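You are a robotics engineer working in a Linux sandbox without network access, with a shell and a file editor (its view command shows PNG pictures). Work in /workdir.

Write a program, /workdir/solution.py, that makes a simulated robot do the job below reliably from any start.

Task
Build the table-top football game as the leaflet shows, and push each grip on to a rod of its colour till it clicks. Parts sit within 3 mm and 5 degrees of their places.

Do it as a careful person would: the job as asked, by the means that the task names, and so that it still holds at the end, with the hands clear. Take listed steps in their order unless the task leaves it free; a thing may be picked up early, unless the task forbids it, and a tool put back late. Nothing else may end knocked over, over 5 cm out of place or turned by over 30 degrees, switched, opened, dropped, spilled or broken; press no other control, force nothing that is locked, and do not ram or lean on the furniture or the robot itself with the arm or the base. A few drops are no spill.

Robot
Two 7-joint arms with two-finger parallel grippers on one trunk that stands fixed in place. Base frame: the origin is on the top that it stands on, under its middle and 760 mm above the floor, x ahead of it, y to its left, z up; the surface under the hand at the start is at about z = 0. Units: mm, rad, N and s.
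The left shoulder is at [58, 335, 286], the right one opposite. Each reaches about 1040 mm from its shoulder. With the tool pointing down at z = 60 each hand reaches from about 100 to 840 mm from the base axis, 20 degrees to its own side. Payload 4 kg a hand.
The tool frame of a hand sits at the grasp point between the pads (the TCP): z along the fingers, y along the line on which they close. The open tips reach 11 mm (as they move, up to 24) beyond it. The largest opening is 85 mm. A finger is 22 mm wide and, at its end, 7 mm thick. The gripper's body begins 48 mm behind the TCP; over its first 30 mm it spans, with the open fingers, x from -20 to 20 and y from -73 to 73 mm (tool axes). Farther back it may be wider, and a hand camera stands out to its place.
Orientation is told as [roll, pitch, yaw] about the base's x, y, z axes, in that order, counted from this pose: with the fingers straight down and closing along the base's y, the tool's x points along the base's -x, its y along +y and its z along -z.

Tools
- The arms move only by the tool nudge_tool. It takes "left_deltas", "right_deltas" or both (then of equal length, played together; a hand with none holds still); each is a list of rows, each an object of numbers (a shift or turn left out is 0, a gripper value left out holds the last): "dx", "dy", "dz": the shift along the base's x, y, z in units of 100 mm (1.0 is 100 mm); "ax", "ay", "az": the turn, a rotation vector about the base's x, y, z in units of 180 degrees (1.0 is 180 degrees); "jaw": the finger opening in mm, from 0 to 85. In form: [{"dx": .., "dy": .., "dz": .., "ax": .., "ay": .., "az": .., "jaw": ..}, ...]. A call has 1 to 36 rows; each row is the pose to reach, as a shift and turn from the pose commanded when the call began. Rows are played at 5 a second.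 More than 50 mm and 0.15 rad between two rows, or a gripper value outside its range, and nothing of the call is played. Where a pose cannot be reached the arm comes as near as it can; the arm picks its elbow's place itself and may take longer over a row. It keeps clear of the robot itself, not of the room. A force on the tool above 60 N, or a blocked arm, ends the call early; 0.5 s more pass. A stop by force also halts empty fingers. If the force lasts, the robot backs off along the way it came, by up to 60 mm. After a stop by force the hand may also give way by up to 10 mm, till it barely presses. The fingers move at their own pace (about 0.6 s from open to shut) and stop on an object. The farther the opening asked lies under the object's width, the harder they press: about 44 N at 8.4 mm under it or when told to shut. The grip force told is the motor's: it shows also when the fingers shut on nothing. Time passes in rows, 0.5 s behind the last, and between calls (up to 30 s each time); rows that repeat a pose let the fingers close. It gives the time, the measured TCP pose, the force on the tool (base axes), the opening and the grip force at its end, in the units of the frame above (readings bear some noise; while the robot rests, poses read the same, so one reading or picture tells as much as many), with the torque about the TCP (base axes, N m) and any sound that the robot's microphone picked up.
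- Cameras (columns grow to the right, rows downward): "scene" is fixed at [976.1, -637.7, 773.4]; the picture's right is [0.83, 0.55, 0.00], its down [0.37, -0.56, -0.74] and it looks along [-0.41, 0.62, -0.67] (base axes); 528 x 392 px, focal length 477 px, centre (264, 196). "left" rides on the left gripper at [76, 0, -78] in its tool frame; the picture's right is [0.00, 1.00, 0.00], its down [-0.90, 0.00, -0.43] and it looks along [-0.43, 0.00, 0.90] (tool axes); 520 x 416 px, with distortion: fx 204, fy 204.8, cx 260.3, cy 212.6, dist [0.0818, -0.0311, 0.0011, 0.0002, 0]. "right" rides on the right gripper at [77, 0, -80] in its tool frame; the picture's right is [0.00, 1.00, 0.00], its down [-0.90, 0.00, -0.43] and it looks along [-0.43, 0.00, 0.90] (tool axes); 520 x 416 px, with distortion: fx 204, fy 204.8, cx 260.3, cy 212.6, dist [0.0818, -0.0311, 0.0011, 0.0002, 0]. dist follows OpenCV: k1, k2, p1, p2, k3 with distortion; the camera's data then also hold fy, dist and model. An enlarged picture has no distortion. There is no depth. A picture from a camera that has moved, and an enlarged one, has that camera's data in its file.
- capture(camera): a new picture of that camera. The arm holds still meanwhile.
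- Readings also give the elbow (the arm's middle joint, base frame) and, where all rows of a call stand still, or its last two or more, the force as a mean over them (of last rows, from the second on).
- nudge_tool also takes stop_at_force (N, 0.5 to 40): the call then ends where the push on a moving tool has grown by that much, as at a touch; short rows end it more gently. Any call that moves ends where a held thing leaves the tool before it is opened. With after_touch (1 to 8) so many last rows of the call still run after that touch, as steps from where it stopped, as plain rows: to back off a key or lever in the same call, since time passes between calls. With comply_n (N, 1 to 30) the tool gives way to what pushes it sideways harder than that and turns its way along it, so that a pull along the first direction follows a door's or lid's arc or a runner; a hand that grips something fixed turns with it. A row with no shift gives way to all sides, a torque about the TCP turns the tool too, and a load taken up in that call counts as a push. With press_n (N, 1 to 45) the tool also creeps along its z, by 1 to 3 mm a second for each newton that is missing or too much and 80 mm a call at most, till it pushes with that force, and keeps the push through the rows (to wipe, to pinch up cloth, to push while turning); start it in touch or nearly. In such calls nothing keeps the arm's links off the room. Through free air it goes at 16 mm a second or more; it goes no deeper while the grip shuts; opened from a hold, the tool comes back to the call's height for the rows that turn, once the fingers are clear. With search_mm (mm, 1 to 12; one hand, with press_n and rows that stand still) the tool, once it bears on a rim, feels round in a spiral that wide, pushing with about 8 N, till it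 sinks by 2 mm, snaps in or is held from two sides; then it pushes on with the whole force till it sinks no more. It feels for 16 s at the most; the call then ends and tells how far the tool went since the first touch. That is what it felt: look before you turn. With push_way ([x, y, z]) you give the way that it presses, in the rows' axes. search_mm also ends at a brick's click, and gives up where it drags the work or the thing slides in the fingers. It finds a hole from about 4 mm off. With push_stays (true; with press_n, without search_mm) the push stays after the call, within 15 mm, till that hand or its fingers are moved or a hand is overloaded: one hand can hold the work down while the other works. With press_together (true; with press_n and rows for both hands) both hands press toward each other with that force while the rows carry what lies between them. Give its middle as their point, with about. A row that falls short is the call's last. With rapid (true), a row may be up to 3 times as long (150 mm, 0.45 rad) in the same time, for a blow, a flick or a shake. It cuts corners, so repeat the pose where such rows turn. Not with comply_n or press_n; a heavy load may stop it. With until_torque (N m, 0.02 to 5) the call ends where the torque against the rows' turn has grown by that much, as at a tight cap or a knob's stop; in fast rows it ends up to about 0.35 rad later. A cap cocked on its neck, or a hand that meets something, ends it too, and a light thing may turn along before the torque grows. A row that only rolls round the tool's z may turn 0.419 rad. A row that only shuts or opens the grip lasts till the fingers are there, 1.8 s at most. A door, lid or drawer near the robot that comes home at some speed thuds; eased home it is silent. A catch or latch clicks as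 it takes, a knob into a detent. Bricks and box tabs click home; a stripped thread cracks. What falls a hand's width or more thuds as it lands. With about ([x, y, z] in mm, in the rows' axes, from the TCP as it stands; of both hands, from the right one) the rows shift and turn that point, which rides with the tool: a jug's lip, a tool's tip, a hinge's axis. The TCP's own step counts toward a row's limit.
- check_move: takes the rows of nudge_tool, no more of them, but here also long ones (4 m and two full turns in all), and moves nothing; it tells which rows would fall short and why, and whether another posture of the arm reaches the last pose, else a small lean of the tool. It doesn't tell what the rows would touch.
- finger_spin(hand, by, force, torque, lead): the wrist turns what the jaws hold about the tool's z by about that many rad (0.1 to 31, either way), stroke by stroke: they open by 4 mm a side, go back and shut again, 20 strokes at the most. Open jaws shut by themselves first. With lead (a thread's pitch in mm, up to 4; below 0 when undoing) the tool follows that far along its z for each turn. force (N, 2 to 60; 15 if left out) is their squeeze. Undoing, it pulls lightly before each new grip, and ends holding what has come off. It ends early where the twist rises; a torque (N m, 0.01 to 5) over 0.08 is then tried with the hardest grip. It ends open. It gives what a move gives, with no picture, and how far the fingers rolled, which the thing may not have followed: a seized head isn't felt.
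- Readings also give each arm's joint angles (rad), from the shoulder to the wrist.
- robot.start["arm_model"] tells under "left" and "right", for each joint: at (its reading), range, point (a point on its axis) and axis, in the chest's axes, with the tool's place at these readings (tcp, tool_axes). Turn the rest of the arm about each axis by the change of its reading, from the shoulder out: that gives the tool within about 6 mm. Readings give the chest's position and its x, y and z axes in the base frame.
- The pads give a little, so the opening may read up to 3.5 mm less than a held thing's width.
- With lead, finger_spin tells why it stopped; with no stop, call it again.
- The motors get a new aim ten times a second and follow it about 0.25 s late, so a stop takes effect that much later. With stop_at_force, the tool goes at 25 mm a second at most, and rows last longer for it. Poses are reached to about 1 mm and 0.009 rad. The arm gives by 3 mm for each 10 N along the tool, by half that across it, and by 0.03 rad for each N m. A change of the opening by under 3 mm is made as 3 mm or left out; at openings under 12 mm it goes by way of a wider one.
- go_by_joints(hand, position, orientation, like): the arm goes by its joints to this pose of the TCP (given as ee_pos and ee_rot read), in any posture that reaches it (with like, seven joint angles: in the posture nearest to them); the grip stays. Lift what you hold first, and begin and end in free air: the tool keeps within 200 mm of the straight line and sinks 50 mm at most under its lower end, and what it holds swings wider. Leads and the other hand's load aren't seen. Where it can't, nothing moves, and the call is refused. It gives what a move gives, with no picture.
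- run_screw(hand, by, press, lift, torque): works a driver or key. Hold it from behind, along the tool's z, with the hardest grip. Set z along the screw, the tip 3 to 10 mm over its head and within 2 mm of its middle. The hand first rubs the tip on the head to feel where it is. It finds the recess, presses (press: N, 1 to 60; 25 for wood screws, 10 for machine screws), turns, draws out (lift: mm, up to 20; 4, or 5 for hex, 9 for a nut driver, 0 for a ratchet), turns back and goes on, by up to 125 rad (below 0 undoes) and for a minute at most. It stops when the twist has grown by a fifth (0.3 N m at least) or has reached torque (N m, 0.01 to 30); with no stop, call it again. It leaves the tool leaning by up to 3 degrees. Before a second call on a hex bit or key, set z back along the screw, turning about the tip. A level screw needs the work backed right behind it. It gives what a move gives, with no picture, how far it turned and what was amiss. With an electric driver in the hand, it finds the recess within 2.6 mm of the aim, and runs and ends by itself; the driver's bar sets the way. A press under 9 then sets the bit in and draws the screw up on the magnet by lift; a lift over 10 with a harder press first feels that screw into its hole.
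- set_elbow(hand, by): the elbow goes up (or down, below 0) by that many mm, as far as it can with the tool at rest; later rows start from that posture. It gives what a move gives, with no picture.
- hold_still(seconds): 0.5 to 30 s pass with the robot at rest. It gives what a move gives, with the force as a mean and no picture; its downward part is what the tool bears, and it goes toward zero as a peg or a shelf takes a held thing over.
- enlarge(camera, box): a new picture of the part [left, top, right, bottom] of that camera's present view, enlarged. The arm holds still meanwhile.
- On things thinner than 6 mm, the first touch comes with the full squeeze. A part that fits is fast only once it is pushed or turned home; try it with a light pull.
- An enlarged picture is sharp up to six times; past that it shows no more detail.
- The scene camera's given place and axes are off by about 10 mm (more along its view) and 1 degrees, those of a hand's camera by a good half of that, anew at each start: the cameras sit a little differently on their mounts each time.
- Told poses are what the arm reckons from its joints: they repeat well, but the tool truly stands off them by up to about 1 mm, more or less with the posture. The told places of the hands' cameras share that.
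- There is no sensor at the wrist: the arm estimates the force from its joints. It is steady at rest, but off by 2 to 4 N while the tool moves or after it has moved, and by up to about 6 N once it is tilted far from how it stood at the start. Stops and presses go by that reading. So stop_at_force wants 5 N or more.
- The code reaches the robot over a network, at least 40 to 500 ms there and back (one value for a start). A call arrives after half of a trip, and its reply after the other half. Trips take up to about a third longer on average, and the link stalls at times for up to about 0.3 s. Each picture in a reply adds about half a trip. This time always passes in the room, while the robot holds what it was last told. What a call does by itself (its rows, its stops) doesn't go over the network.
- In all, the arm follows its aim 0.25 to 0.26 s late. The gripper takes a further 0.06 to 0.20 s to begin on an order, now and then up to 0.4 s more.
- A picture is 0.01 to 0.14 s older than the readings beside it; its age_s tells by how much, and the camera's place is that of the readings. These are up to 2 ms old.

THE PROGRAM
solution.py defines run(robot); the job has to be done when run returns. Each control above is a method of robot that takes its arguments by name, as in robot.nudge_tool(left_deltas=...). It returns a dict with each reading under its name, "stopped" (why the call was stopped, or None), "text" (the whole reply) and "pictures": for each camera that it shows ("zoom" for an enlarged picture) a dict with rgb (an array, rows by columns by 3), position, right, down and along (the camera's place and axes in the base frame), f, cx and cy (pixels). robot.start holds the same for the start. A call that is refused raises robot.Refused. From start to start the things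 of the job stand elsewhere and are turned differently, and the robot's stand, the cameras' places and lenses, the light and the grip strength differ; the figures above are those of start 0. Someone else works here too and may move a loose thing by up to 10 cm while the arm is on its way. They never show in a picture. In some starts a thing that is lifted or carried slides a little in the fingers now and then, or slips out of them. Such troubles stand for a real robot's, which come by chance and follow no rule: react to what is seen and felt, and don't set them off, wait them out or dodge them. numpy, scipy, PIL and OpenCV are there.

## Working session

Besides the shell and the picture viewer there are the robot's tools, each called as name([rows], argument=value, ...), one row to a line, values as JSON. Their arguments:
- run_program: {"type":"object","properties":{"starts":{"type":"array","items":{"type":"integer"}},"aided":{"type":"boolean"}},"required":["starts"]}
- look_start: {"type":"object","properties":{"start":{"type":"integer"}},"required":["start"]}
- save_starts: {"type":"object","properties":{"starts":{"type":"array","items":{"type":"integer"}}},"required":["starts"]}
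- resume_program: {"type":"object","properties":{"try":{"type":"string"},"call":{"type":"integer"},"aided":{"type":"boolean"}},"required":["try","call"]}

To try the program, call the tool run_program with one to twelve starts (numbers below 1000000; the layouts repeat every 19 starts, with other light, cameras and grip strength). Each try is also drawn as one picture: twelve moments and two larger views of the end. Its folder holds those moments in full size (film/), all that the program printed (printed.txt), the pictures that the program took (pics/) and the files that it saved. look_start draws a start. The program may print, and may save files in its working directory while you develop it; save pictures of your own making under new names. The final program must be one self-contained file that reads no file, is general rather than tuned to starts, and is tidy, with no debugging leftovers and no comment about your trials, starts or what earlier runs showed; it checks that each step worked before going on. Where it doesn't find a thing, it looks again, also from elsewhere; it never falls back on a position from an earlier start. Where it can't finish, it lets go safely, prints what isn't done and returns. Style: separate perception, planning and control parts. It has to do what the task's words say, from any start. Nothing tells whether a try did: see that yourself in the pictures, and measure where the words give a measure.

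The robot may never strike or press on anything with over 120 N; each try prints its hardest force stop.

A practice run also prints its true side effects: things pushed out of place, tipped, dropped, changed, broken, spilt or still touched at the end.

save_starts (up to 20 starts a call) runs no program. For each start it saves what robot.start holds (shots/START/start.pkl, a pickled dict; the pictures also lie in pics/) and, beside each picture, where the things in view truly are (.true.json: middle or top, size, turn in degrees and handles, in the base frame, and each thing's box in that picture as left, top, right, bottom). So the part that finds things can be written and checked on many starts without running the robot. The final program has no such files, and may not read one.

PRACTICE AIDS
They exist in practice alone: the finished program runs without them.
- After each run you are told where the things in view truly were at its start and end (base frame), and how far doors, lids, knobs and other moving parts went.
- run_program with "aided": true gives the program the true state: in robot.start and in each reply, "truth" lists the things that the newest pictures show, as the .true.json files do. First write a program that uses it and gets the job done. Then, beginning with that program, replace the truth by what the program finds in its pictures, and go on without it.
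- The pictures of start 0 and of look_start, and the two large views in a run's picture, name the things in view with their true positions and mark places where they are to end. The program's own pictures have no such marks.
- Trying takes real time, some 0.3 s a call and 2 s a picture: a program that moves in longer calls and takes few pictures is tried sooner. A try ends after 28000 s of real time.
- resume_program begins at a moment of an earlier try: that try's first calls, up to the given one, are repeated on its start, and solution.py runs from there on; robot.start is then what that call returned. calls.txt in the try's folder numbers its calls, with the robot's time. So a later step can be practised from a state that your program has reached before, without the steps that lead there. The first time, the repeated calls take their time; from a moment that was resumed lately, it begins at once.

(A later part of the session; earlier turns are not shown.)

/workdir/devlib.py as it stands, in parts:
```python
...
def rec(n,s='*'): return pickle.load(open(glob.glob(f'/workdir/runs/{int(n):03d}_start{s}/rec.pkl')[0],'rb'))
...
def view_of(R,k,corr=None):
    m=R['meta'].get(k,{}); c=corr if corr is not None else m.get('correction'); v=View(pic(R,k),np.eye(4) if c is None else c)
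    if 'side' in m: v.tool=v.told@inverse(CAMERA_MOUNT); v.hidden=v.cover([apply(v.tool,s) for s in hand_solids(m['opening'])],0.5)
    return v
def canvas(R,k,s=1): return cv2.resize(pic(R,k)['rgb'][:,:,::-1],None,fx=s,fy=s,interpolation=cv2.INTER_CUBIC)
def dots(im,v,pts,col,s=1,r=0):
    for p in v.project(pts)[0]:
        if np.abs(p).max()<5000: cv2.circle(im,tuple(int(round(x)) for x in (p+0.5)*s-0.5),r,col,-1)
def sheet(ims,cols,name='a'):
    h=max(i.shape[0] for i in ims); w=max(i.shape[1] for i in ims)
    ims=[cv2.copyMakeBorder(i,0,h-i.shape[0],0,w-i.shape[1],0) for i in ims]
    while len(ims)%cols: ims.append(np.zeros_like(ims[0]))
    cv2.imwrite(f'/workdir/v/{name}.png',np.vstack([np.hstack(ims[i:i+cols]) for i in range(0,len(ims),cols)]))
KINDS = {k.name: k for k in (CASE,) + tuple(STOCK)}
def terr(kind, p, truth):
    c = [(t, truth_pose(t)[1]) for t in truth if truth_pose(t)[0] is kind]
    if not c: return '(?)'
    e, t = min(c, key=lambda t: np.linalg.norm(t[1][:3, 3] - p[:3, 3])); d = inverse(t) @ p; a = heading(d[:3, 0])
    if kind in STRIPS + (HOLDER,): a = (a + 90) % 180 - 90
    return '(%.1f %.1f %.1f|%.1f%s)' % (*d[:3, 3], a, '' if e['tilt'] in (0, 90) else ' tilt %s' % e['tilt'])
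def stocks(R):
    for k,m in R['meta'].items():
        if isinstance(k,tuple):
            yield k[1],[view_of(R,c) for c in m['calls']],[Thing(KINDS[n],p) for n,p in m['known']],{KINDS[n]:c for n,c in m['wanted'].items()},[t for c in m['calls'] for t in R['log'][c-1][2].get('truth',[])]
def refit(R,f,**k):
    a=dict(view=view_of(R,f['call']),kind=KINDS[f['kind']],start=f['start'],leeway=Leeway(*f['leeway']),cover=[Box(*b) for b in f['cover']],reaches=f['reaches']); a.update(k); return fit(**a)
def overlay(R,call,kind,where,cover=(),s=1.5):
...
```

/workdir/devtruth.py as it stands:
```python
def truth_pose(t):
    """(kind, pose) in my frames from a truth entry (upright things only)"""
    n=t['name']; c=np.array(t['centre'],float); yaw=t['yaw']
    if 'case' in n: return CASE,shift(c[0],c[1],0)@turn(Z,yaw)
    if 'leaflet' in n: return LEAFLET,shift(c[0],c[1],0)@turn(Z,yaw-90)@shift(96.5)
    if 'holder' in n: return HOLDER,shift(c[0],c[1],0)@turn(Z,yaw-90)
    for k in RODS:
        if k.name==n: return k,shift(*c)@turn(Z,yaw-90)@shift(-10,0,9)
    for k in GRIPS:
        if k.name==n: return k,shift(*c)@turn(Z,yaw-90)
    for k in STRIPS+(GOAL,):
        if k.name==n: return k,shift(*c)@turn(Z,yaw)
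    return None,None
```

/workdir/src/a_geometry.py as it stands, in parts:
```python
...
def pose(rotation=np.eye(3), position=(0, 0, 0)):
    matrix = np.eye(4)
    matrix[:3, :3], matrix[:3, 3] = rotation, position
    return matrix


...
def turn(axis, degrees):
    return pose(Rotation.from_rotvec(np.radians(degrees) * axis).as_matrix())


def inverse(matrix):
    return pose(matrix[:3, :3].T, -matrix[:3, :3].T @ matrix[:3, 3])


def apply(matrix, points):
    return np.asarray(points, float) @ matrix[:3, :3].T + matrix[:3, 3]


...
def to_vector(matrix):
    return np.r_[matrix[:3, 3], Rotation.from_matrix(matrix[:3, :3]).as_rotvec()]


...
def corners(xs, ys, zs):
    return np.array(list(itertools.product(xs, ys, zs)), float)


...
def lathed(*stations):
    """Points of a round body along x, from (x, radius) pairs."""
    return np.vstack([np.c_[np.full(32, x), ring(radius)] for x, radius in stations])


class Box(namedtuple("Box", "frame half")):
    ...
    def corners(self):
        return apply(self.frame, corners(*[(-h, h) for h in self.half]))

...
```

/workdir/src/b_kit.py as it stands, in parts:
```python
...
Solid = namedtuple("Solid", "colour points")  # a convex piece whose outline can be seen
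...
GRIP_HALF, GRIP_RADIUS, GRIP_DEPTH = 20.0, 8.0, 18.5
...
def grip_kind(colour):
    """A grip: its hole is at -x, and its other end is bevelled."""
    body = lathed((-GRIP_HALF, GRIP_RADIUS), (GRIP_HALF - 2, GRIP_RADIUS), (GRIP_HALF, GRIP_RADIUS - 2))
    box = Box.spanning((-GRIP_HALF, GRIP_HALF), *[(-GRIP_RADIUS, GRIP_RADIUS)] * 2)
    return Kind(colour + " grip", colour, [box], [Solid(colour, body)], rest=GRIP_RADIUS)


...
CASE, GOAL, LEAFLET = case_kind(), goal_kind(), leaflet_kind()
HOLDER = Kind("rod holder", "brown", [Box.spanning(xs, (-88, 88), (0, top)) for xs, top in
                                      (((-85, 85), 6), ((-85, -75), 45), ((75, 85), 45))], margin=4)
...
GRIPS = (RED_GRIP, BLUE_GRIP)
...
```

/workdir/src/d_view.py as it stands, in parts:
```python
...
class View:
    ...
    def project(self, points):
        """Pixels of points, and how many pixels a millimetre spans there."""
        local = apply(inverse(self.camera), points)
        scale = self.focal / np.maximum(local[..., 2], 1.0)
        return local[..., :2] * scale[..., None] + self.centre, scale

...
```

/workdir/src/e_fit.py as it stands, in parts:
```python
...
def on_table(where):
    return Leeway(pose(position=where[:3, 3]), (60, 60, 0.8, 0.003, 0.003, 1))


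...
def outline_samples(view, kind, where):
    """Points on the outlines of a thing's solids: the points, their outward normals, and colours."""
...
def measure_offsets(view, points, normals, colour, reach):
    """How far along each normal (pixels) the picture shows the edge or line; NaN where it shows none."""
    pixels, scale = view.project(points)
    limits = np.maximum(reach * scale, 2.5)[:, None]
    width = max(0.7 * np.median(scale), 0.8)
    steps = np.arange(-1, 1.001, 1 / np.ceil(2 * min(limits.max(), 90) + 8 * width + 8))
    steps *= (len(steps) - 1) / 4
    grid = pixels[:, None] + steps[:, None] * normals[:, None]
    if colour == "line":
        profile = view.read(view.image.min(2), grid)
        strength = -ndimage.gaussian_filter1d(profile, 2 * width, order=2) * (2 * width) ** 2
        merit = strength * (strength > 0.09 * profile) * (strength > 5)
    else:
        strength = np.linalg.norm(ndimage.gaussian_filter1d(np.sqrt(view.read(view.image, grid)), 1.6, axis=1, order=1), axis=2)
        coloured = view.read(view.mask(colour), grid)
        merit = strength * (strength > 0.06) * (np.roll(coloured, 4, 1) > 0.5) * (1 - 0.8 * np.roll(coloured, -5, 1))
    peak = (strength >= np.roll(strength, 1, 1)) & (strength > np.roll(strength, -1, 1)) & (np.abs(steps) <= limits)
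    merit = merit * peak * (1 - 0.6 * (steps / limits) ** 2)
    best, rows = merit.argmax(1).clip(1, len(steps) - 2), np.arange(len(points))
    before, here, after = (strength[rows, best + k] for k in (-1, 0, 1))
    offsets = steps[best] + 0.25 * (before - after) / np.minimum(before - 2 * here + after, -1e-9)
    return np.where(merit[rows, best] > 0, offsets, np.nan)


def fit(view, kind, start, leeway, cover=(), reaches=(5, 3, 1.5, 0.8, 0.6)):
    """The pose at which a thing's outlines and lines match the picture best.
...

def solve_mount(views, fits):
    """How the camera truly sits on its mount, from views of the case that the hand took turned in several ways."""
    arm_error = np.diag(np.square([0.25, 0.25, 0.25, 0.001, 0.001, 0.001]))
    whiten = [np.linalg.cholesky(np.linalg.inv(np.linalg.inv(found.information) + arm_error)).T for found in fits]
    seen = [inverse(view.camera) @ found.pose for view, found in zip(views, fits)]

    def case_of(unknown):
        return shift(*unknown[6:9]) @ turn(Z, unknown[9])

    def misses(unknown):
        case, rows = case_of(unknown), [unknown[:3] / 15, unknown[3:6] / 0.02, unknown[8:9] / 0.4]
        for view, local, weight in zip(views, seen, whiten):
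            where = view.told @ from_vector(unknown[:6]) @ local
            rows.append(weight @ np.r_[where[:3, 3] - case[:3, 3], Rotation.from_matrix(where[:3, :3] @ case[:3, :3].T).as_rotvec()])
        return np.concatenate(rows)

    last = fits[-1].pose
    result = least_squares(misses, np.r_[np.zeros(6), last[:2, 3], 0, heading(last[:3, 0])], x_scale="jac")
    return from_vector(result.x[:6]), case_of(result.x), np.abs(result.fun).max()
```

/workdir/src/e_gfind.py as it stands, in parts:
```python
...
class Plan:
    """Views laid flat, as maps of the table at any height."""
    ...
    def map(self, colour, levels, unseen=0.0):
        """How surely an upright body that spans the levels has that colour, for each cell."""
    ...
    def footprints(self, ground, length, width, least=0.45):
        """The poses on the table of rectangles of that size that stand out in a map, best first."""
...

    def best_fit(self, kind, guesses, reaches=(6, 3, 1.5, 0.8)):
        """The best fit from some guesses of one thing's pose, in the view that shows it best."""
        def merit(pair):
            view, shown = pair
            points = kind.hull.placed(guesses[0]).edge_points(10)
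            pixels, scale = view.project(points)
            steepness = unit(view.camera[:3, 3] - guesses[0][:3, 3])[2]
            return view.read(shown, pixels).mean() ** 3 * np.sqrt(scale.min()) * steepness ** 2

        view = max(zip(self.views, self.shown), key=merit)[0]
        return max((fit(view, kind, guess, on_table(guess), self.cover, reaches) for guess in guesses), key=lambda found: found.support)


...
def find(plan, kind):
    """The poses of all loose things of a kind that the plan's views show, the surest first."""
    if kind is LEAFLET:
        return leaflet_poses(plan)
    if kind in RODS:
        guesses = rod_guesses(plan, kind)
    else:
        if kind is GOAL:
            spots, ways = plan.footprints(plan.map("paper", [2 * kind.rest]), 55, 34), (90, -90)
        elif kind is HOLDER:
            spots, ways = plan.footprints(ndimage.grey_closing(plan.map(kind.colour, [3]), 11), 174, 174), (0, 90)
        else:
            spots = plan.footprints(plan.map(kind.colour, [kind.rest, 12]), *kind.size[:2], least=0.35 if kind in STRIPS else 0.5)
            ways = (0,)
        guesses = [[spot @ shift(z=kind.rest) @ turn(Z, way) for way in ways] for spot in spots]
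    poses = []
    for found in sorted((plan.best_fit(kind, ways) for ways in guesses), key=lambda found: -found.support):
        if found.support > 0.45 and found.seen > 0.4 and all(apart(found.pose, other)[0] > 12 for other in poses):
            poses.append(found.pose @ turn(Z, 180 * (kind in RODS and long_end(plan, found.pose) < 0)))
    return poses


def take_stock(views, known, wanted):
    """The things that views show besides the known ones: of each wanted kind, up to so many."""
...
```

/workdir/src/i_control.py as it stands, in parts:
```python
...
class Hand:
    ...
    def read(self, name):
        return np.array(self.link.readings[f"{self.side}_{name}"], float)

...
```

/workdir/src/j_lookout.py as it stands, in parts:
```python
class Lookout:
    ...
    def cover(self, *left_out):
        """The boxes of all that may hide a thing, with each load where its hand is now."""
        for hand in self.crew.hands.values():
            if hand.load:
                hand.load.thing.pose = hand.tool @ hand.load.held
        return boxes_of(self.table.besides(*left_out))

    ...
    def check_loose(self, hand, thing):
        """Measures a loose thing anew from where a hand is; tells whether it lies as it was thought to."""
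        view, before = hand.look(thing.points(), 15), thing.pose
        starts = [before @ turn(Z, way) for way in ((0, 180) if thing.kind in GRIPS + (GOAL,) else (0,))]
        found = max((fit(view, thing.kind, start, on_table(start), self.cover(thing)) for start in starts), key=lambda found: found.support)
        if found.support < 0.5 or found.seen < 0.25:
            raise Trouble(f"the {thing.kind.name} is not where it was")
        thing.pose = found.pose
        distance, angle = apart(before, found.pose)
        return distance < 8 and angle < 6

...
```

View /workdir/v/a.png

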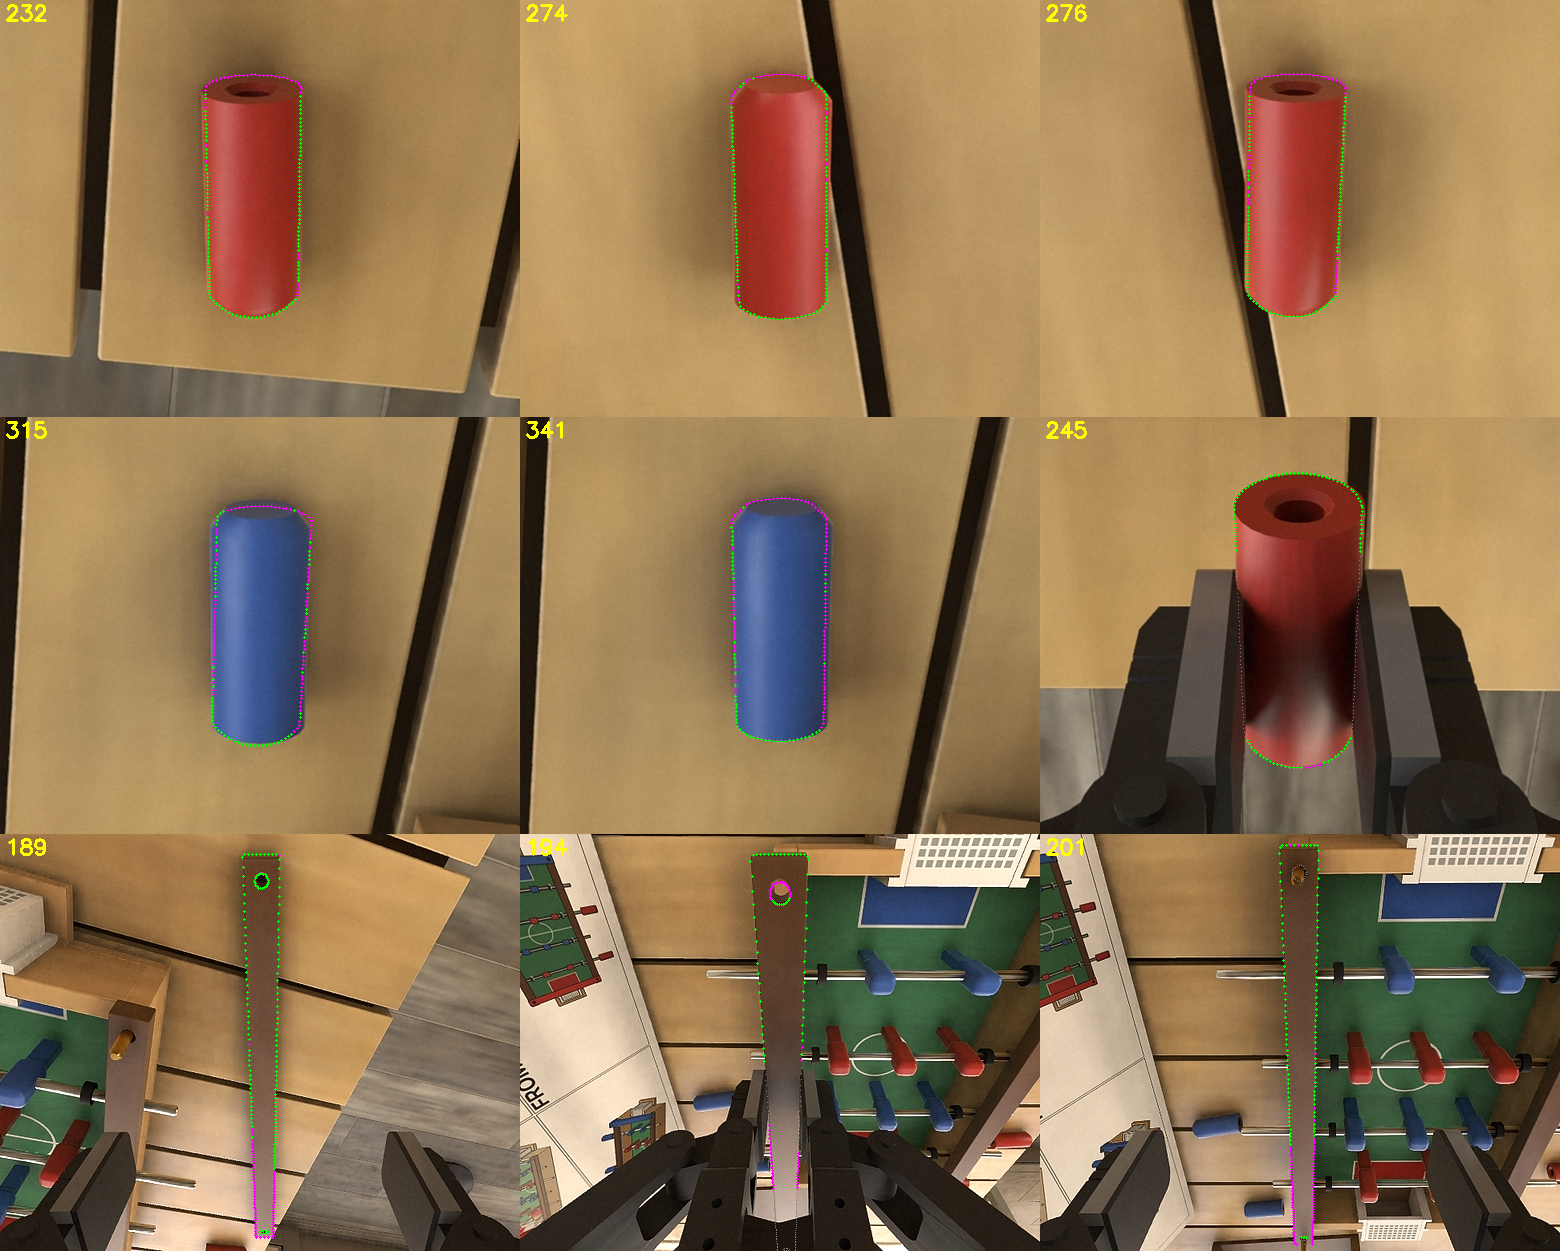

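```bash
cd /workdir; export OMP_NUM_THREADS=1
python3 - <<'E'
p='src/e_fit.py'; s=open(p).read()
s=s.replace('''        merit = strength * (strength > 0.06) * (np.roll(coloured, 4, 1) > 0.5) * (1 - 0.8 * np.roll(coloured, -5, 1))
''','''        inside = (np.roll(coloured, 4, 1) > 0.5) | (np.roll(coloured, max(int(3 * width), 4), 1) > 0.5)
        glare = 0.1 * (reach < 1) * (strength > 0.12)  # close to the outline, a clear edge will do without the colour
        merit = strength * (strength > 0.05) * np.maximum(inside, glare) * (1 - 0.8 * np.roll(coloured, -5, 1))
''')
s=s.replace('''def solve_mount''','''def hole_contrast(view, end):
    """How much darker the middle of a grip's end is than its sides; the end is the -x face of the pose."""
    spots = corners(np.arange(-1.5, 1.6, 0.25) - GRIP_HALF, (-5.3, 0, 5.3), (-0.5, 0.5))
    left, middle, right = view.read(view.image.mean(2), view.project(apply(end, spots))[0]).reshape(-1, 3, 2).mean(2).T
    return 1 - np.min(middle / np.minimum(left, right))


def solve_mount''')
open(p,'w').write(s)
E
cat > t_refit.py <<'E'
exec(open('devlib.py').read())
n,s=sys.argv[1].split(':'); R=rec(n,s)
for f in R['fits']:
    if len(sys.argv)>2 and not any(a in f['kind']+f['who'] for a in sys.argv[2:]): continue
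    g=refit(R,f); k=KINDS[f['kind']]; x=''
    if k in GRIPS: v=view_of(R,f['call']); e=g.pose@turn(Z,180*(apply(inverse(g.pose),v.camera[:3,3])[0]>0)); x='hole %.2f'%hole_contrast(v,e)
    print(f['call'],f['who'],f['kind'],'%.2f->%.2f'%(f['support'],g.support),(to_vector(inverse(f['start'])@g.pose)*[1,1,1,57.3,57.3,57.3]).round(1),terr(k,g.pose,R['log'][f['call']-1][2].get('truth',[])),x)
E
python3 t_refit.py 18:0 grip rail "red def"
python3 - <<'E'
exec(open('devlib.py').read())
R=rec(18)
for k in range(42,46): n,kw,r=R['log'][k-1]; print(k,n,r['left_width'],r['left_gripper_force'],r['left_ee_pos'],r['stopped'],kw.get('left_deltas',[0])[-1])
E
grep stock runs/018*/printed.txt | head -3
```

```text
97 check_loose red defence rod 0.76->0.81 [ 0.3  0.6 -0.  -0.   0.   0. ] (1.0 0.3 -0.0|-0.3) 
102 check_load red defence rod 0.63->0.76 [-0.1  0.1 -0.5 -0.1 -0.2 -0.1] (1.1 0.9 -0.2|0.2) 
102 check_load red defence rod 0.64->0.71 [-0.4  0.1 -1.1 -0.1 -0.1 -0.1] (0.8 0.9 -0.8|0.2) 
109 check_fitted red defence rod 0.67->0.78 [-0.2 -1.  -0.3  0.  -0.   0.1] (0.9 0.1 0.3|0.3) 
174 check_loose side rail 0.89->0.90 [ 0.5 -0.1 -0.2  0.  -0.  -0.1] (-1.5 -0.6 -0.4|-0.3) 
179 check_load side rail 0.75->0.84 [ 0.2  0.2  0.1 -0.  -0.4 -0. ] (0.3 -1.1 -0.2|0.7) 
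179 check_load side rail 0.76->0.87 [ 0.  -0.  -2.4 -0.   0.3 -0.1] (0.2 -1.4 -2.7|0.6) 
186 check_fitted side rail 1.00->0.99 [-1.4 -0.3 -0.2  0.  -0.  -0.1] (-0.8 -1.4 -1.0|0.2) 
189 check_loose side rail 0.60->0.93 [ 0.6 -0.7 -0.   0.  -0.  -0. ] (-1.1 1.7 -0.1|0.4) 
194 check_load side rail 0.54->0.86 [-0.4 -0.2  0.7  0.   0.5  0. ] (-0.6 1.3 0.3|0.5) 
194 check_load side rail 0.32->0.88 [-0.4 -0.2  1.8  0.   0.9  0. ] (-0.6 1.3 1.4|0.5) 
201 check_fitted side rail 0.53->0.93 [-0.6  0.2  0.2  0.  -0.  -0.1] (-0.2 1.1 0.1|0.0) 
232 check_loose red grip 0.71->0.93 [-0.7 -0.2  0.4  0.   0.   0.1] (0.1 1.0 0.4|-0.7) hole 0.58
232 check_loose red grip 0.65->0.69 [ 1.9  0.2  0.7 -0.  -0.   0.4] (-1.0 0.9 0.7|179.6) hole 0.39
240 check_rod red defence rod 0.57->0.83 [-0.3 -0.8 -0.  -0.4  0.   0. ] (1.0 -0.1 0.4|0.2) 
244 check_rod red defence rod 0.80->0.98 [ 0.3 -0.3 -0.1 15.1  0.  -0.1] (-0.0 0.4 0.4|0.2) 
245 check_load red grip 0.90->0.92 [-0.4  0.3 -0.6 -0.   0.3 -0.8] (-0.7 1.5 0.3|-0.4) hole 0.71
245 check_load red grip 0.91->0.99 [-2.7  0.   3.   0.   6.1 -0.1] (-3.1 1.2 3.8|0.4) hole 0.80
262 check_rod red defence rod 0.66->0.95 [-3.6 -0.3  0.2 -0.  -0.  -0.1] (0.2 0.9 -0.7|0.1 tilt 89) 
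268 check_rod red defence rod 0.76->0.87 [-0.2 -0.1  0.   0.8  0.  -0.2] (-0.1 1.0 0.3|0.0) 
274 check_loose red grip 0.66->0.71 [-0.9  0.4  1.3  0.  -0.  -1.2] (0.9 1.0 1.3|179.1) hole 0.05
274 check_loose red grip 0.67->0.78 [ 1.6 -0.2  0.9 -0.   0.  -0.2] (1.6 1.2 0.8|0.1) hole 0.10
276 check_loose red grip 0.63->0.74 [-1.3 -0.2  0.4  0.  -0.  -1.6] (0.1 1.0 0.8|-0.1) hole 0.72
276 check_loose red grip 0.58->0.57 [ 2.4  0.2  0.4 -0.   0.  -1.7] (-1.0 1.0 0.8|179.7) hole 0.41
289 check_load red grip 0.74->0.86 [-0.9  0.2 -0.7 -0.1  0.4 -0.5] (-0.7 0.6 0.8|-0.4) hole 0.70
289 check_load red grip 0.81->0.98 [-2.9 -0.   2.4 -0.   5.5  0.1] (-2.8 -0.2 3.7|1.3) hole 0.77
315 check_loose blue grip 0.35->0.51 [ 0.9  0.1  0.5  0.  -0.   1.3] (-2.1 -0.4 0.5|-178.0) hole 0.02
315 check_loose blue grip 0.30->0.72 [ 1.3 -0.2  0.7 -0.   0.   1. ] (0.1 -0.5 0.8|1.7) hole 0.11
341 check_loose blue grip 0.29->0.51 [ 1.  -0.   0.5  0.   0.   1.4] (-2.3 -0.4 0.5|-177.9) hole 0.01
341 check_loose blue grip 0.36->0.70 [ 1.3 -0.1  0.9 -0.   0.   0.8] (-0.1 -0.5 0.9|1.5) hole 0.07
367 check_loose blue grip 0.32->0.53 [ 0.6 -0.4  0.6  0.  -0.   1.4] (-2.1 -0.2 0.6|-178.0) hole 0.01
367 check_loose blue grip 0.38->0.74 [ 1.4  0.3  0.7 -0.   0.   1.1] (-0.1 -0.3 0.8|1.7) hole 0.11
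393 check_loose blue grip 0.31->0.54 [ 1.   0.1  0.5  0.  -0.   1.5] (-2.4 -0.4 0.5|-177.9) hole 0.01
393 check_loose blue grip 0.36->0.72 [ 1.2 -0.2  0.8  0.   0.   0.8] (-0.2 -0.5 0.8|1.4) hole 0.12
420 check_loose blue grip 0.32->0.50 [ 0.8 -0.4  0.5  0.  -0.   0.9] (-2.2 -0.0 0.6|-178.0) hole 0.01
420 check_loose blue grip 0.35->0.67 [ 1.3  0.1  0.7 -0.   0.  -0. ] (-0.1 -0.2 0.8|1.1) hole 0.11
42 nudge_tool 69.2 0.1 [440.8, 420.7, 36.8] None {'dx': -0.008973907692429749, 'dy': 0.011066370926668583, 'dz': -0.9430932503656578, 'ax': 0.0011525284828777013, 'ay': 0.00023322099672766594, 'az': 0.00012026477136474165, 'jaw': 69.0}
43 nudge_tool 51.1 0.0 [440.9, 420.7, 36.7] None {'dx': 0.0, 'dy': 0.0, 'dz': 0.0, 'ax': 0.0, 'ay': 0.0, 'az': 0.0, 'jaw': 51.0}
44 nudge_tool 69.2 0.1 [440.9, 420.7, 36.7] None {'dx': 0.0, 'dy': 0.0, 'dz': 0.0, 'ax': 0.0, 'ay': 0.0, 'az': 0.0, 'jaw': 69.0}
45 nudge_tool 69.2 0.1 [440.7, 419.9, 132.3] None {'dx': 0.00041756536239972774, 'dy': -0.00338894629614515, 'dz': 0.9499938634971119, 'ax': 0.0, 'ay': 0.0, 'az': 0.0}
  stock leaflet(-0.3 1.2 0.2|0.1) reddefe(0.9 -0.1 -0.0|-0.2) redatta(1.5 0.2 -0.0|-0.3) bluedef(-0.7 0.4 -0.0|-0.3) blueatt(-1.2 -0.4 0.0|-0.3) rodhold(0.8 2.1 -0.2|-0.3) goal(0.7 -1.1 -0.2|0.6) goal(-0.4 -0.8 -0.3|-0.2) siderai(-2.0 -0.8 -0.2|-0.2) siderai(-1.0 0.7 -0.1|0.3) redendb(-0.9 -0.7 -0.0|0.6) blueend(-0.9 -0.4 -0.1|0.2) redgrip(0.7 0.5 -0.0|1.3) redgrip(0.8 1.1 -0.0|179.9) bluegri(-1.2 -0.3 -0.0|-177.9) bluegri(-1.0 -0.3 -0.0|-179.2)
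  stock leaflet(-0.4 -3.3 0.0|1.0) reddefe(0.7 -0.3 0.0|-0.3) redatta(1.0 -0.3 -0.0|-0.3) bluedef(-0.2 0.5 -0.0|-0.2) blueatt(-1.1 -0.5 -0.1|-0.3) rodhold(14.1 4.0 0.0|89.6) goal(0.6 -0.6 -0.4|-0.2) goal(-0.3 -0.9 -0.3|-0.1) siderai(-1.9 -0.8 -0.3|-0.2) siderai(-0.6 0.7 -0.1|0.3) redendb(-0.9 -0.7 -0.0|0.6) blueend(-0.9 -0.4 -0.1|0.1) redgrip(0.8 0.7 0.0|-0.6) redgrip(0.3 1.0 0.0|-179.8) bluegri(-1.6 -0.4 0.0|179.9) bluegri(-1.7 -0.0 -0.0|179.9)
  stock leaflet(2.3 8.6 -4.0|0.3) redatta(1.2 1.3 -0.1|-1.5) bluedef(0.1 0.8 0.0|-0.3) blueatt(-0.7 -0.1 0.0|-0.3) rodhold(10.5 0.7 -0.1|-0.3) siderai(-2.0 -0.5 -0.2|-0.2) siderai(-0.5 0.9 -0.0|0.4) redendb(-1.0 -0.6 -0.0|0.6) blueend(-1.0 -0.2 -0.2|0.2) redgrip(0.9 1.1 0.0|-0.8) redgrip(0.0 1.4 -0.1|-179.7) bluegri(-1.2 -0.3 0.0|-179.2) bluegri(-1.5 -0.4 -0.0|179.9)
```

```bash
cd /workdir; export OMP_NUM_THREADS=1
cat > t_dbg.py <<'E'
exec(open('devlib.py').read())
R=rec(18)
for k in (41,42,43,45,67): print(k,[(t['centre'],t['yaw']) for t in R['log'][k-1][2].get('truth',[]) if t['name']=='goal'])
F=[max([f for f in R['fits'] if f['call']==c],key=lambda f:refit(R,f).support if c not in(245,289) else -f['reaches'][0]) for c in (232,274,276,315,341,245,289)]
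def mk(colour,r,bx,br,h):
    body = lathed((-h, r), (h - bx, r), (h, r - br)); k=grip_kind(colour); k.solids=[Solid(colour,body)]; return k
for r,bx,br,h in [(8,2,2,20),(8,3,2,20),(8,4,2,20),(8,3,1.5,20),(8,3,2.5,20),(8.15,2,2,20),(8.15,3,2,20),(8.15,3,2,20.2),(8.15,2,2,20.2),(8.1,2.5,2,20.1)]:
    G=[refit(R,f,kind=mk(f['kind'].split()[0],r,bx,br,h)) for f in F]
    print(r,bx,br,h,np.array([g.support for g in G]),np.array([g.pose[2,3]-8 for g in G[:5]]))
ims=[]
for f in (F[1],F[3],F[5]):
    g=refit(R,f); v=view_of(R,f['call']); im=canvas(R,f['call'],3)
    for p,n,c in outline_samples(v,KINDS[f['kind']],g.pose): dots(im,v,p,(0,255,0),3,1)
    ims.append(im[120:1120,520:1040])
sheet(ims,3)
E
python3 t_dbg.py
```

```text
41 [([334.0, 385.0, 21.0], 104.0), ([438.0, 404.0, 21.0], 79.0)]
42 [([334.0, 385.0, 21.0], 104.0), ([369.0, 460.0, 21.0], 80.0)]
43 [([334.0, 385.0, 21.0], 104.0), ([369.0, 460.0, 21.0], 80.0)]
45 [([334.0, 385.0, 21.0], 104.0), ([369.0, 460.0, 21.0], 80.0)]
67 [([334.0, 385.0, 21.0], 104.0), ([369.0, 460.0, 21.0], 80.0)]
8 2 2 20 [0.93 0.78 0.74 0.72 0.7  0.92 0.86] [0.39 0.82 0.76 0.79 0.86]
8 3 2 20 [0.89 0.81 0.7  0.7  0.71 0.89 0.82] [0.65 0.98 0.9  0.9  0.97]
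8 4 2 20 [0.91 0.77 0.55 0.71 0.67 0.78 0.82] [0.68 0.89 0.89 0.83 0.87]
8 3 1.5 20 [0.94 0.74 0.77 0.66 0.68 0.87 0.79] [0.11 0.5  0.21 0.51 0.58]
8 3 2.5 20 [0.93 0.79 0.69 0.7  0.72 0.86 0.95] [1.26 1.29 1.51 1.27 1.35]
8.15 2 2 20 [0.97 0.96 0.96 0.94 0.97 0.95 1.  ] [0.04 0.55 0.61 0.65 0.77]
8.15 3 2 20 [1.   0.99 0.95 0.96 0.98 0.97 0.98] [0.26 0.65 0.85 0.71 0.83]
8.15 3 2 20.2 [0.77 0.94 0.93 0.87 0.88 0.95 0.96] [-0.38 -0.04  0.42 -0.05  0.01]
8.15 2 2 20.2 [0.78 0.97 0.91 0.83 0.85 0.87 1.  ] [-0.57 -0.1   0.27 -0.06 -0.02]
8.1 2.5 2 20.1 [0.89 0.94 0.78 0.8  0.83 0.85 1.  ] [-0.13  0.27  0.36  0.26  0.35]
```

View /workdir/v/a.png

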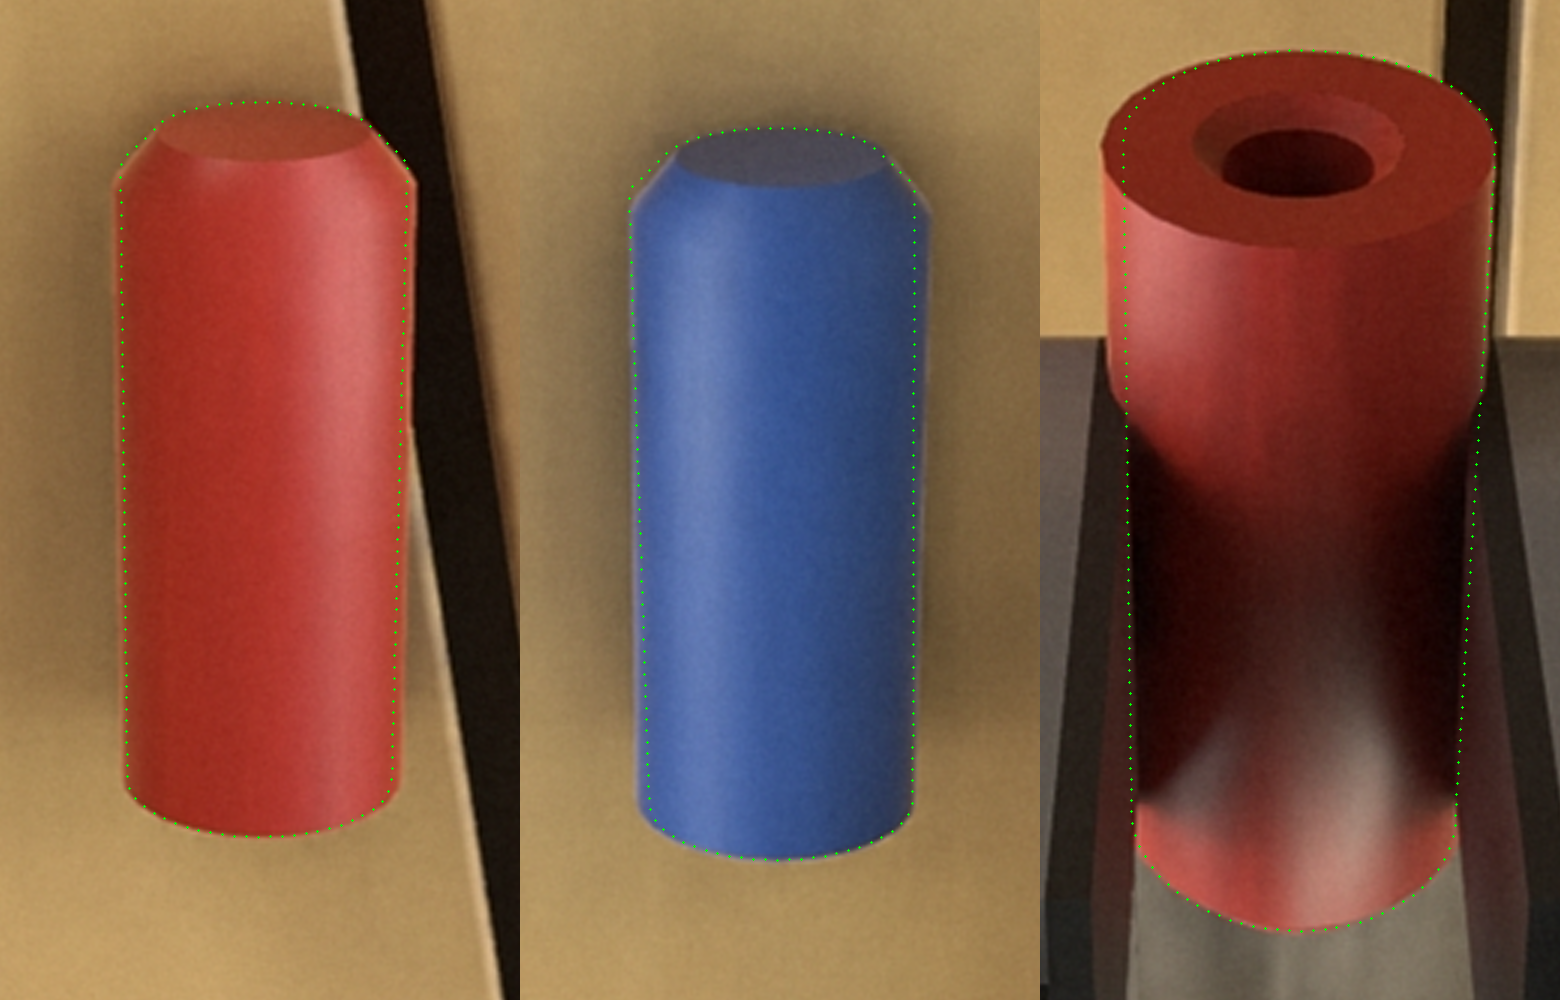

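```bash
cd /workdir; export OMP_NUM_THREADS=1
python3 - <<'E'
s=open('t_dbg.py').read()
s=s.replace("[(8,2,2,20),(8,3,2,20),(8,4,2,20),(8,3,1.5,20),(8,3,2.5,20),(8.15,2,2,20),(8.15,3,2,20),(8.15,3,2,20.2),(8.15,2,2,20.2),(8.1,2.5,2,20.1)]","[(r,bx,r-6,20) for r in (8.2,8.3,8.4,8.5) for bx in (2.5,3)]")
s=s.replace("np.array([g.pose[2,3]-8 for g in G[:5]]))","np.array([g.pose[2,3]-8 for g in G[:5]]),[(to_vector(inverse(f['start'])@refit(R,f,kind=mk('red',r,bx,br,h)).pose)*[1,1,1,57,57,57])[[0,2,4]] for f in R['fits'] if f['call'] in(245,289) and f['reaches'][0]==8])")
open('t_dbg.py','w').write(s)
E
python3 t_dbg.py | tail -8
```

```text
8.2 2.5 2.1999999999999993 20 [1.   0.98 0.98 1.   1.   0.98 1.  ] [0.4  0.57 0.86 0.65 0.81] [array([-1.58,  1.45,  3.58]), array([-1.59,  0.65,  2.44])]
8.2 3 2.1999999999999993 20 [1.   0.99 0.97 0.99 1.   0.98 0.98] [0.57 0.69 0.99 0.73 0.88] [array([-1.88,  2.05,  3.48]), array([-1.84,  1.15,  2.51])]
8.3 2.5 2.3000000000000007 20 [0.99 0.99 0.97 0.99 0.99 0.98 1.  ] [0.25 0.3  0.61 0.4  0.57] [array([-0.94,  0.52,  2.59]), array([-1.08, -0.11,  1.88])]
8.3 3 2.3000000000000007 20 [1.   0.99 0.98 1.   1.   0.97 1.  ] [0.32 0.37 0.73 0.43 0.62] [array([-1.13,  0.95,  2.17]), array([-1.24,  0.27,  1.49])]
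8.4 2.5 2.4000000000000004 20 [0.98 0.98 0.97 0.97 0.97 0.98 1.  ] [-0.23 -0.09  0.17  0.02  0.18] [array([-0.34, -0.36,  1.71]), array([-0.49, -0.99,  0.97])]
8.4 3 2.4000000000000004 20 [1.   0.99 0.97 1.   1.   0.98 1.  ] [-0.17 -0.06  0.29  0.04  0.21] [array([-0.45, -0.04,  1.01]), array([-0.62, -0.64,  0.4 ])]
8.5 2.5 2.5 20 [0.98 0.97 0.95 0.97 0.97 0.98 1.  ] [-0.73 -0.5  -0.26 -0.42 -0.29] [array([ 0.23, -1.21,  0.88]), array([ 0.08, -1.84,  0.05])]
8.5 3 2.5 20 [0.99 0.99 0.99 1.   1.   0.98 1.  ] [-0.63 -0.48 -0.12 -0.41 -0.27] [array([ 0.14, -0.91, -0.03]), array([-0.03, -1.52, -0.7 ])]
```

```bash
cd /workdir; export OMP_NUM_THREADS=1
python3 - <<'E'
def sub(p,a,b):
    s=open(p).read(); assert a in s,(p,a); open(p,'w').write(s.replace(a,b))
sub('src/b_kit.py',"lathed((-GRIP_HALF, GRIP_RADIUS), (GRIP_HALF - 2, GRIP_RADIUS), (GRIP_HALF, GRIP_RADIUS - 2))","lathed((-GRIP_HALF, 8.4), (GRIP_HALF - 3, 8.4), (GRIP_HALF, 6))")
sub('src/e_fit.py','''def hole_contrast(view, end):
    """How much darker the middle of a grip's end is than its sides; the end is the -x face of the pose."""
    spots = corners(np.arange(-1.5, 1.6, 0.25) - GRIP_HALF, (-5.3, 0, 5.3), (-0.5, 0.5))
    left, middle, right = view.read(view.image.mean(2), view.project(apply(end, spots))[0]).reshape(-1, 3, 2).mean(2).T
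    return 1 - np.min(middle / np.minimum(left, right))
''','''def hole_agrees(view, where):
    """Whether the end of a grip that faces the camera shows a hole just where the pose says so."""
    eye = apply(inverse(where), view.camera[:3, 3])
    if abs(eye[0]) - GRIP_HALF < 0.15 * np.linalg.norm(eye):
        return True
    spots = corners(np.sign(eye[0]) * GRIP_HALF + np.arange(-1.5, 1.6, 0.25), (-5.3, 0, 5.3), (-0.5, 0.5))
    left, middle, right = view.read(view.image.mean(2), view.project(apply(where, spots))[0]).reshape(-1, 3, 2).mean(2).T
    return (np.min(middle / np.minimum(left, right)) < 0.73) == (eye[0] < 0)
''')
sub('src/j_lookout.py','''        found = max((fit(view, thing.kind, start, on_table(start), self.cover(thing)) for start in starts), key=lambda found: found.support)
''','''        fits = [fit(view, thing.kind, start, on_table(start), self.cover(thing)) for start in starts]
        found = max(fits, key=lambda found: found.support + 0.3 * (thing.kind in GRIPS and hole_agrees(view, found.pose)))
''')
sub('src/e_gfind.py',"sorted((plan.best_fit(kind, ways) for ways in guesses)","sorted((plan.best_fit(kind, ways, reaches) for ways in guesses)")
sub('src/e_gfind.py',"    poses = []\n","    poses, reaches = [], (16, 12, 6, 3, 1.5) if kind is HOLDER else (6, 3, 1.5, 0.8)\n")
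sub('src/e_gfind.py',"def best_fit(self, kind, guesses, reaches=(6, 3, 1.5, 0.8)):","def best_fit(self, kind, guesses, reaches):")
E
cat > t_stock.py <<'E'
exec(open('devlib.py').read())
bf=Plan.best_fit; S={}
def best_fit(p,kind,g,r):
    f=bf(p,kind,g,r); S.setdefault(kind.name,[]).append('%.2f'%f.support); return f
Plan.best_fit=best_fit
for a in sys.argv[1:]:
    n,s=a.split(':'); R=rec(n,s)
    for k,V,known,wanted,T in stocks(R):
        S.clear(); L=take_stock(V,known,wanted)
        print(a,k,' '.join(t.kind.name.replace(' ','')[:7]+terr(t.kind,t.pose,T)+'/'.join(S.get(t.kind.name,[])) for t in L), 'MISSING',[k.name for k,c in wanted.items() if sum(t.kind is k for t in L)<c],flush=True)
E
python3 t_stock.py 18:0
```

```text
18:0 39 leaflet(-0.3 1.2 0.2|0.1)0.85 reddefe(0.9 -0.1 -0.0|-0.2)0.22/0.20/0.66 redatta(1.5 0.2 -0.0|-0.3)0.64 bluedef(-0.7 0.4 -0.0|-0.2)0.61 blueatt(-1.2 -0.4 0.0|-0.3)0.68 rodhold(0.8 2.0 -0.2|-0.2)0.80 goal(0.8 -1.1 -0.3|0.6)0.82/0.84/0.26/0.34/0.66/0.00/0.64/0.59 goal(-0.4 -0.8 -0.3|-0.2)0.82/0.84/0.26/0.34/0.66/0.00/0.64/0.59 siderai(-1.9 -0.8 -0.3|-0.2)1.00/0.84 siderai(-1.0 0.7 -0.1|0.3)1.00/0.84 redendb(-0.9 -0.7 -0.1|0.6)1.00 blueend(-1.0 -0.4 -0.2|0.1)0.99 redgrip(1.2 0.5 -0.0|-0.4)0.77/0.95 redgrip(0.7 0.7 -0.1|-179.5)0.77/0.95 bluegri(-1.4 -0.0 -0.0|-179.6)0.83/0.96 bluegri(-1.1 0.1 -0.1|-178.8)0.83/0.96 MISSING []
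18:0 65 leaflet(-0.4 -3.3 0.0|1.0)0.47 reddefe(0.7 -0.3 0.0|-0.3)0.23/0.34/0.66 redatta(1.2 -0.2 -0.0|-0.3)0.65 bluedef(-0.2 0.5 -0.0|-0.2)0.67 blueatt(-1.0 -0.6 0.0|-0.4)0.66 rodhold(0.7 1.2 0.1|-0.3)0.75 goal(0.5 -0.6 -0.4|-0.1)0.80/0.92/0.32/0.10/0.40/0.56/0.62/0.15/0.63/0.31 goal(-0.3 -0.9 -0.3|-0.1)0.80/0.92/0.32/0.10/0.40/0.56/0.62/0.15/0.63/0.31 siderai(-1.9 -0.8 -0.3|-0.2)1.00/0.87 siderai(-0.5 0.7 -0.1|0.3)1.00/0.87 redendb(-1.0 -0.7 -0.1|0.6)1.00 blueend(-0.9 -0.4 -0.2|0.1)0.98 redgrip(0.7 0.5 -0.1|-0.5)0.92/0.87 redgrip(0.4 0.7 -0.0|-178.9)0.92/0.87 bluegri(-1.6 -0.5 -0.1|-179.4)0.82/0.96 bluegri(-1.9 0.3 -0.0|-179.3)0.82/0.96 MISSING []
18:0 128 leaflet(2.3 8.6 -4.0|0.3)0.61 redatta(1.2 1.4 -0.1|-1.5)0.58 bluedef(0.2 0.8 0.0|-0.3)0.64/0.21 blueatt(-0.6 -0.2 0.0|-0.3)0.61 rodhold(0.3 0.7 0.0|-0.3)0.74 siderai(-1.8 -0.5 -0.3|-0.2)1.00/0.94 siderai(-0.5 0.9 -0.0|0.4)1.00/0.94 redendb(-1.0 -0.6 -0.1|0.6)1.00 blueend(-1.0 -0.2 -0.2|0.1)0.97 redgrip(0.8 1.0 -0.2|-0.4)0.92/0.87 redgrip(0.1 1.1 -0.1|-179.5)0.92/0.87 bluegri(-1.3 -0.1 -0.0|-179.2)0.82/0.87 bluegri(-1.5 -0.0 -0.0|-179.4)0.82/0.87 MISSING []
18:0 336 leaflet(-0.4 -3.3 0.0|1.0)0.49 rodhold(0.6 1.4 -0.2|-0.3)0.85 bluegri(-1.5 -0.2 -0.1|-179.4)0.86/0.96 bluegri(-1.5 0.4 -0.0|-179.3)0.86/0.96 MISSING []
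18:0 362 leaflet(1.5 7.2 -2.2|0.2)0.50 rodhold(0.4 1.7 -0.4|-0.3)0.82 bluegri(-1.6 -0.4 -0.0|-179.3)0.86/0.91 bluegri(-1.4 -0.1 -0.0|-179.4)0.86/0.91 MISSING []
18:0 388 leaflet(0.8 3.0 2.6|-0.0)0.55 rodhold(0.5 1.4 -0.5|-0.3)0.81 bluegri(-1.6 -0.1 -0.0|-179.5)0.86/0.96 bluegri(-1.9 0.0 -0.1|-179.4)0.86/0.96 MISSING []
18:0 415 leaflet(1.2 3.9 1.4|0.1)0.51 rodhold(0.3 1.4 -0.3|-0.3)0.80 bluegri(-1.4 -0.1 -0.0|-179.1)0.86/0.96 bluegri(-1.9 0.0 -0.0|-179.4)0.86/0.96 MISSING []
```

```bash
cd /workdir; export OMP_NUM_THREADS=1
cat > t_dbg.py <<'E'
exec(open('devlib.py').read())
R=rec(18); S=list(stocks(R)); k,V,known,wanted,T=S[2]; c=R['meta']['stock',k]['calls']
L=[truth_pose(t)[1] for t in T if 'leaflet' in t['name']][0]
ims=[overlay(R,q,LEAFLET,L,(),1) for q in c]
k,V,known,wanted,T=S[1]
th=take_stock(V,known,{k:n for k,n in list(wanted.items())[:6]}); plan=Plan(V,known+th); g=plan.map('paper',[41]); im=cv2.cvtColor((g*255).astype(np.uint8),cv2.COLOR_GRAY2BGR)
for s in plan.footprints(g,55,34): cv2.circle(im,tuple(((s[:2,3]-plan.origin)/2).astype(int).tolist()),20,(0,0,255),1)
ims.append(cv2.resize(im,(277,416)))
sheet(ims,3)
E
python3 t_dbg.py
```

```text
(no output)
```

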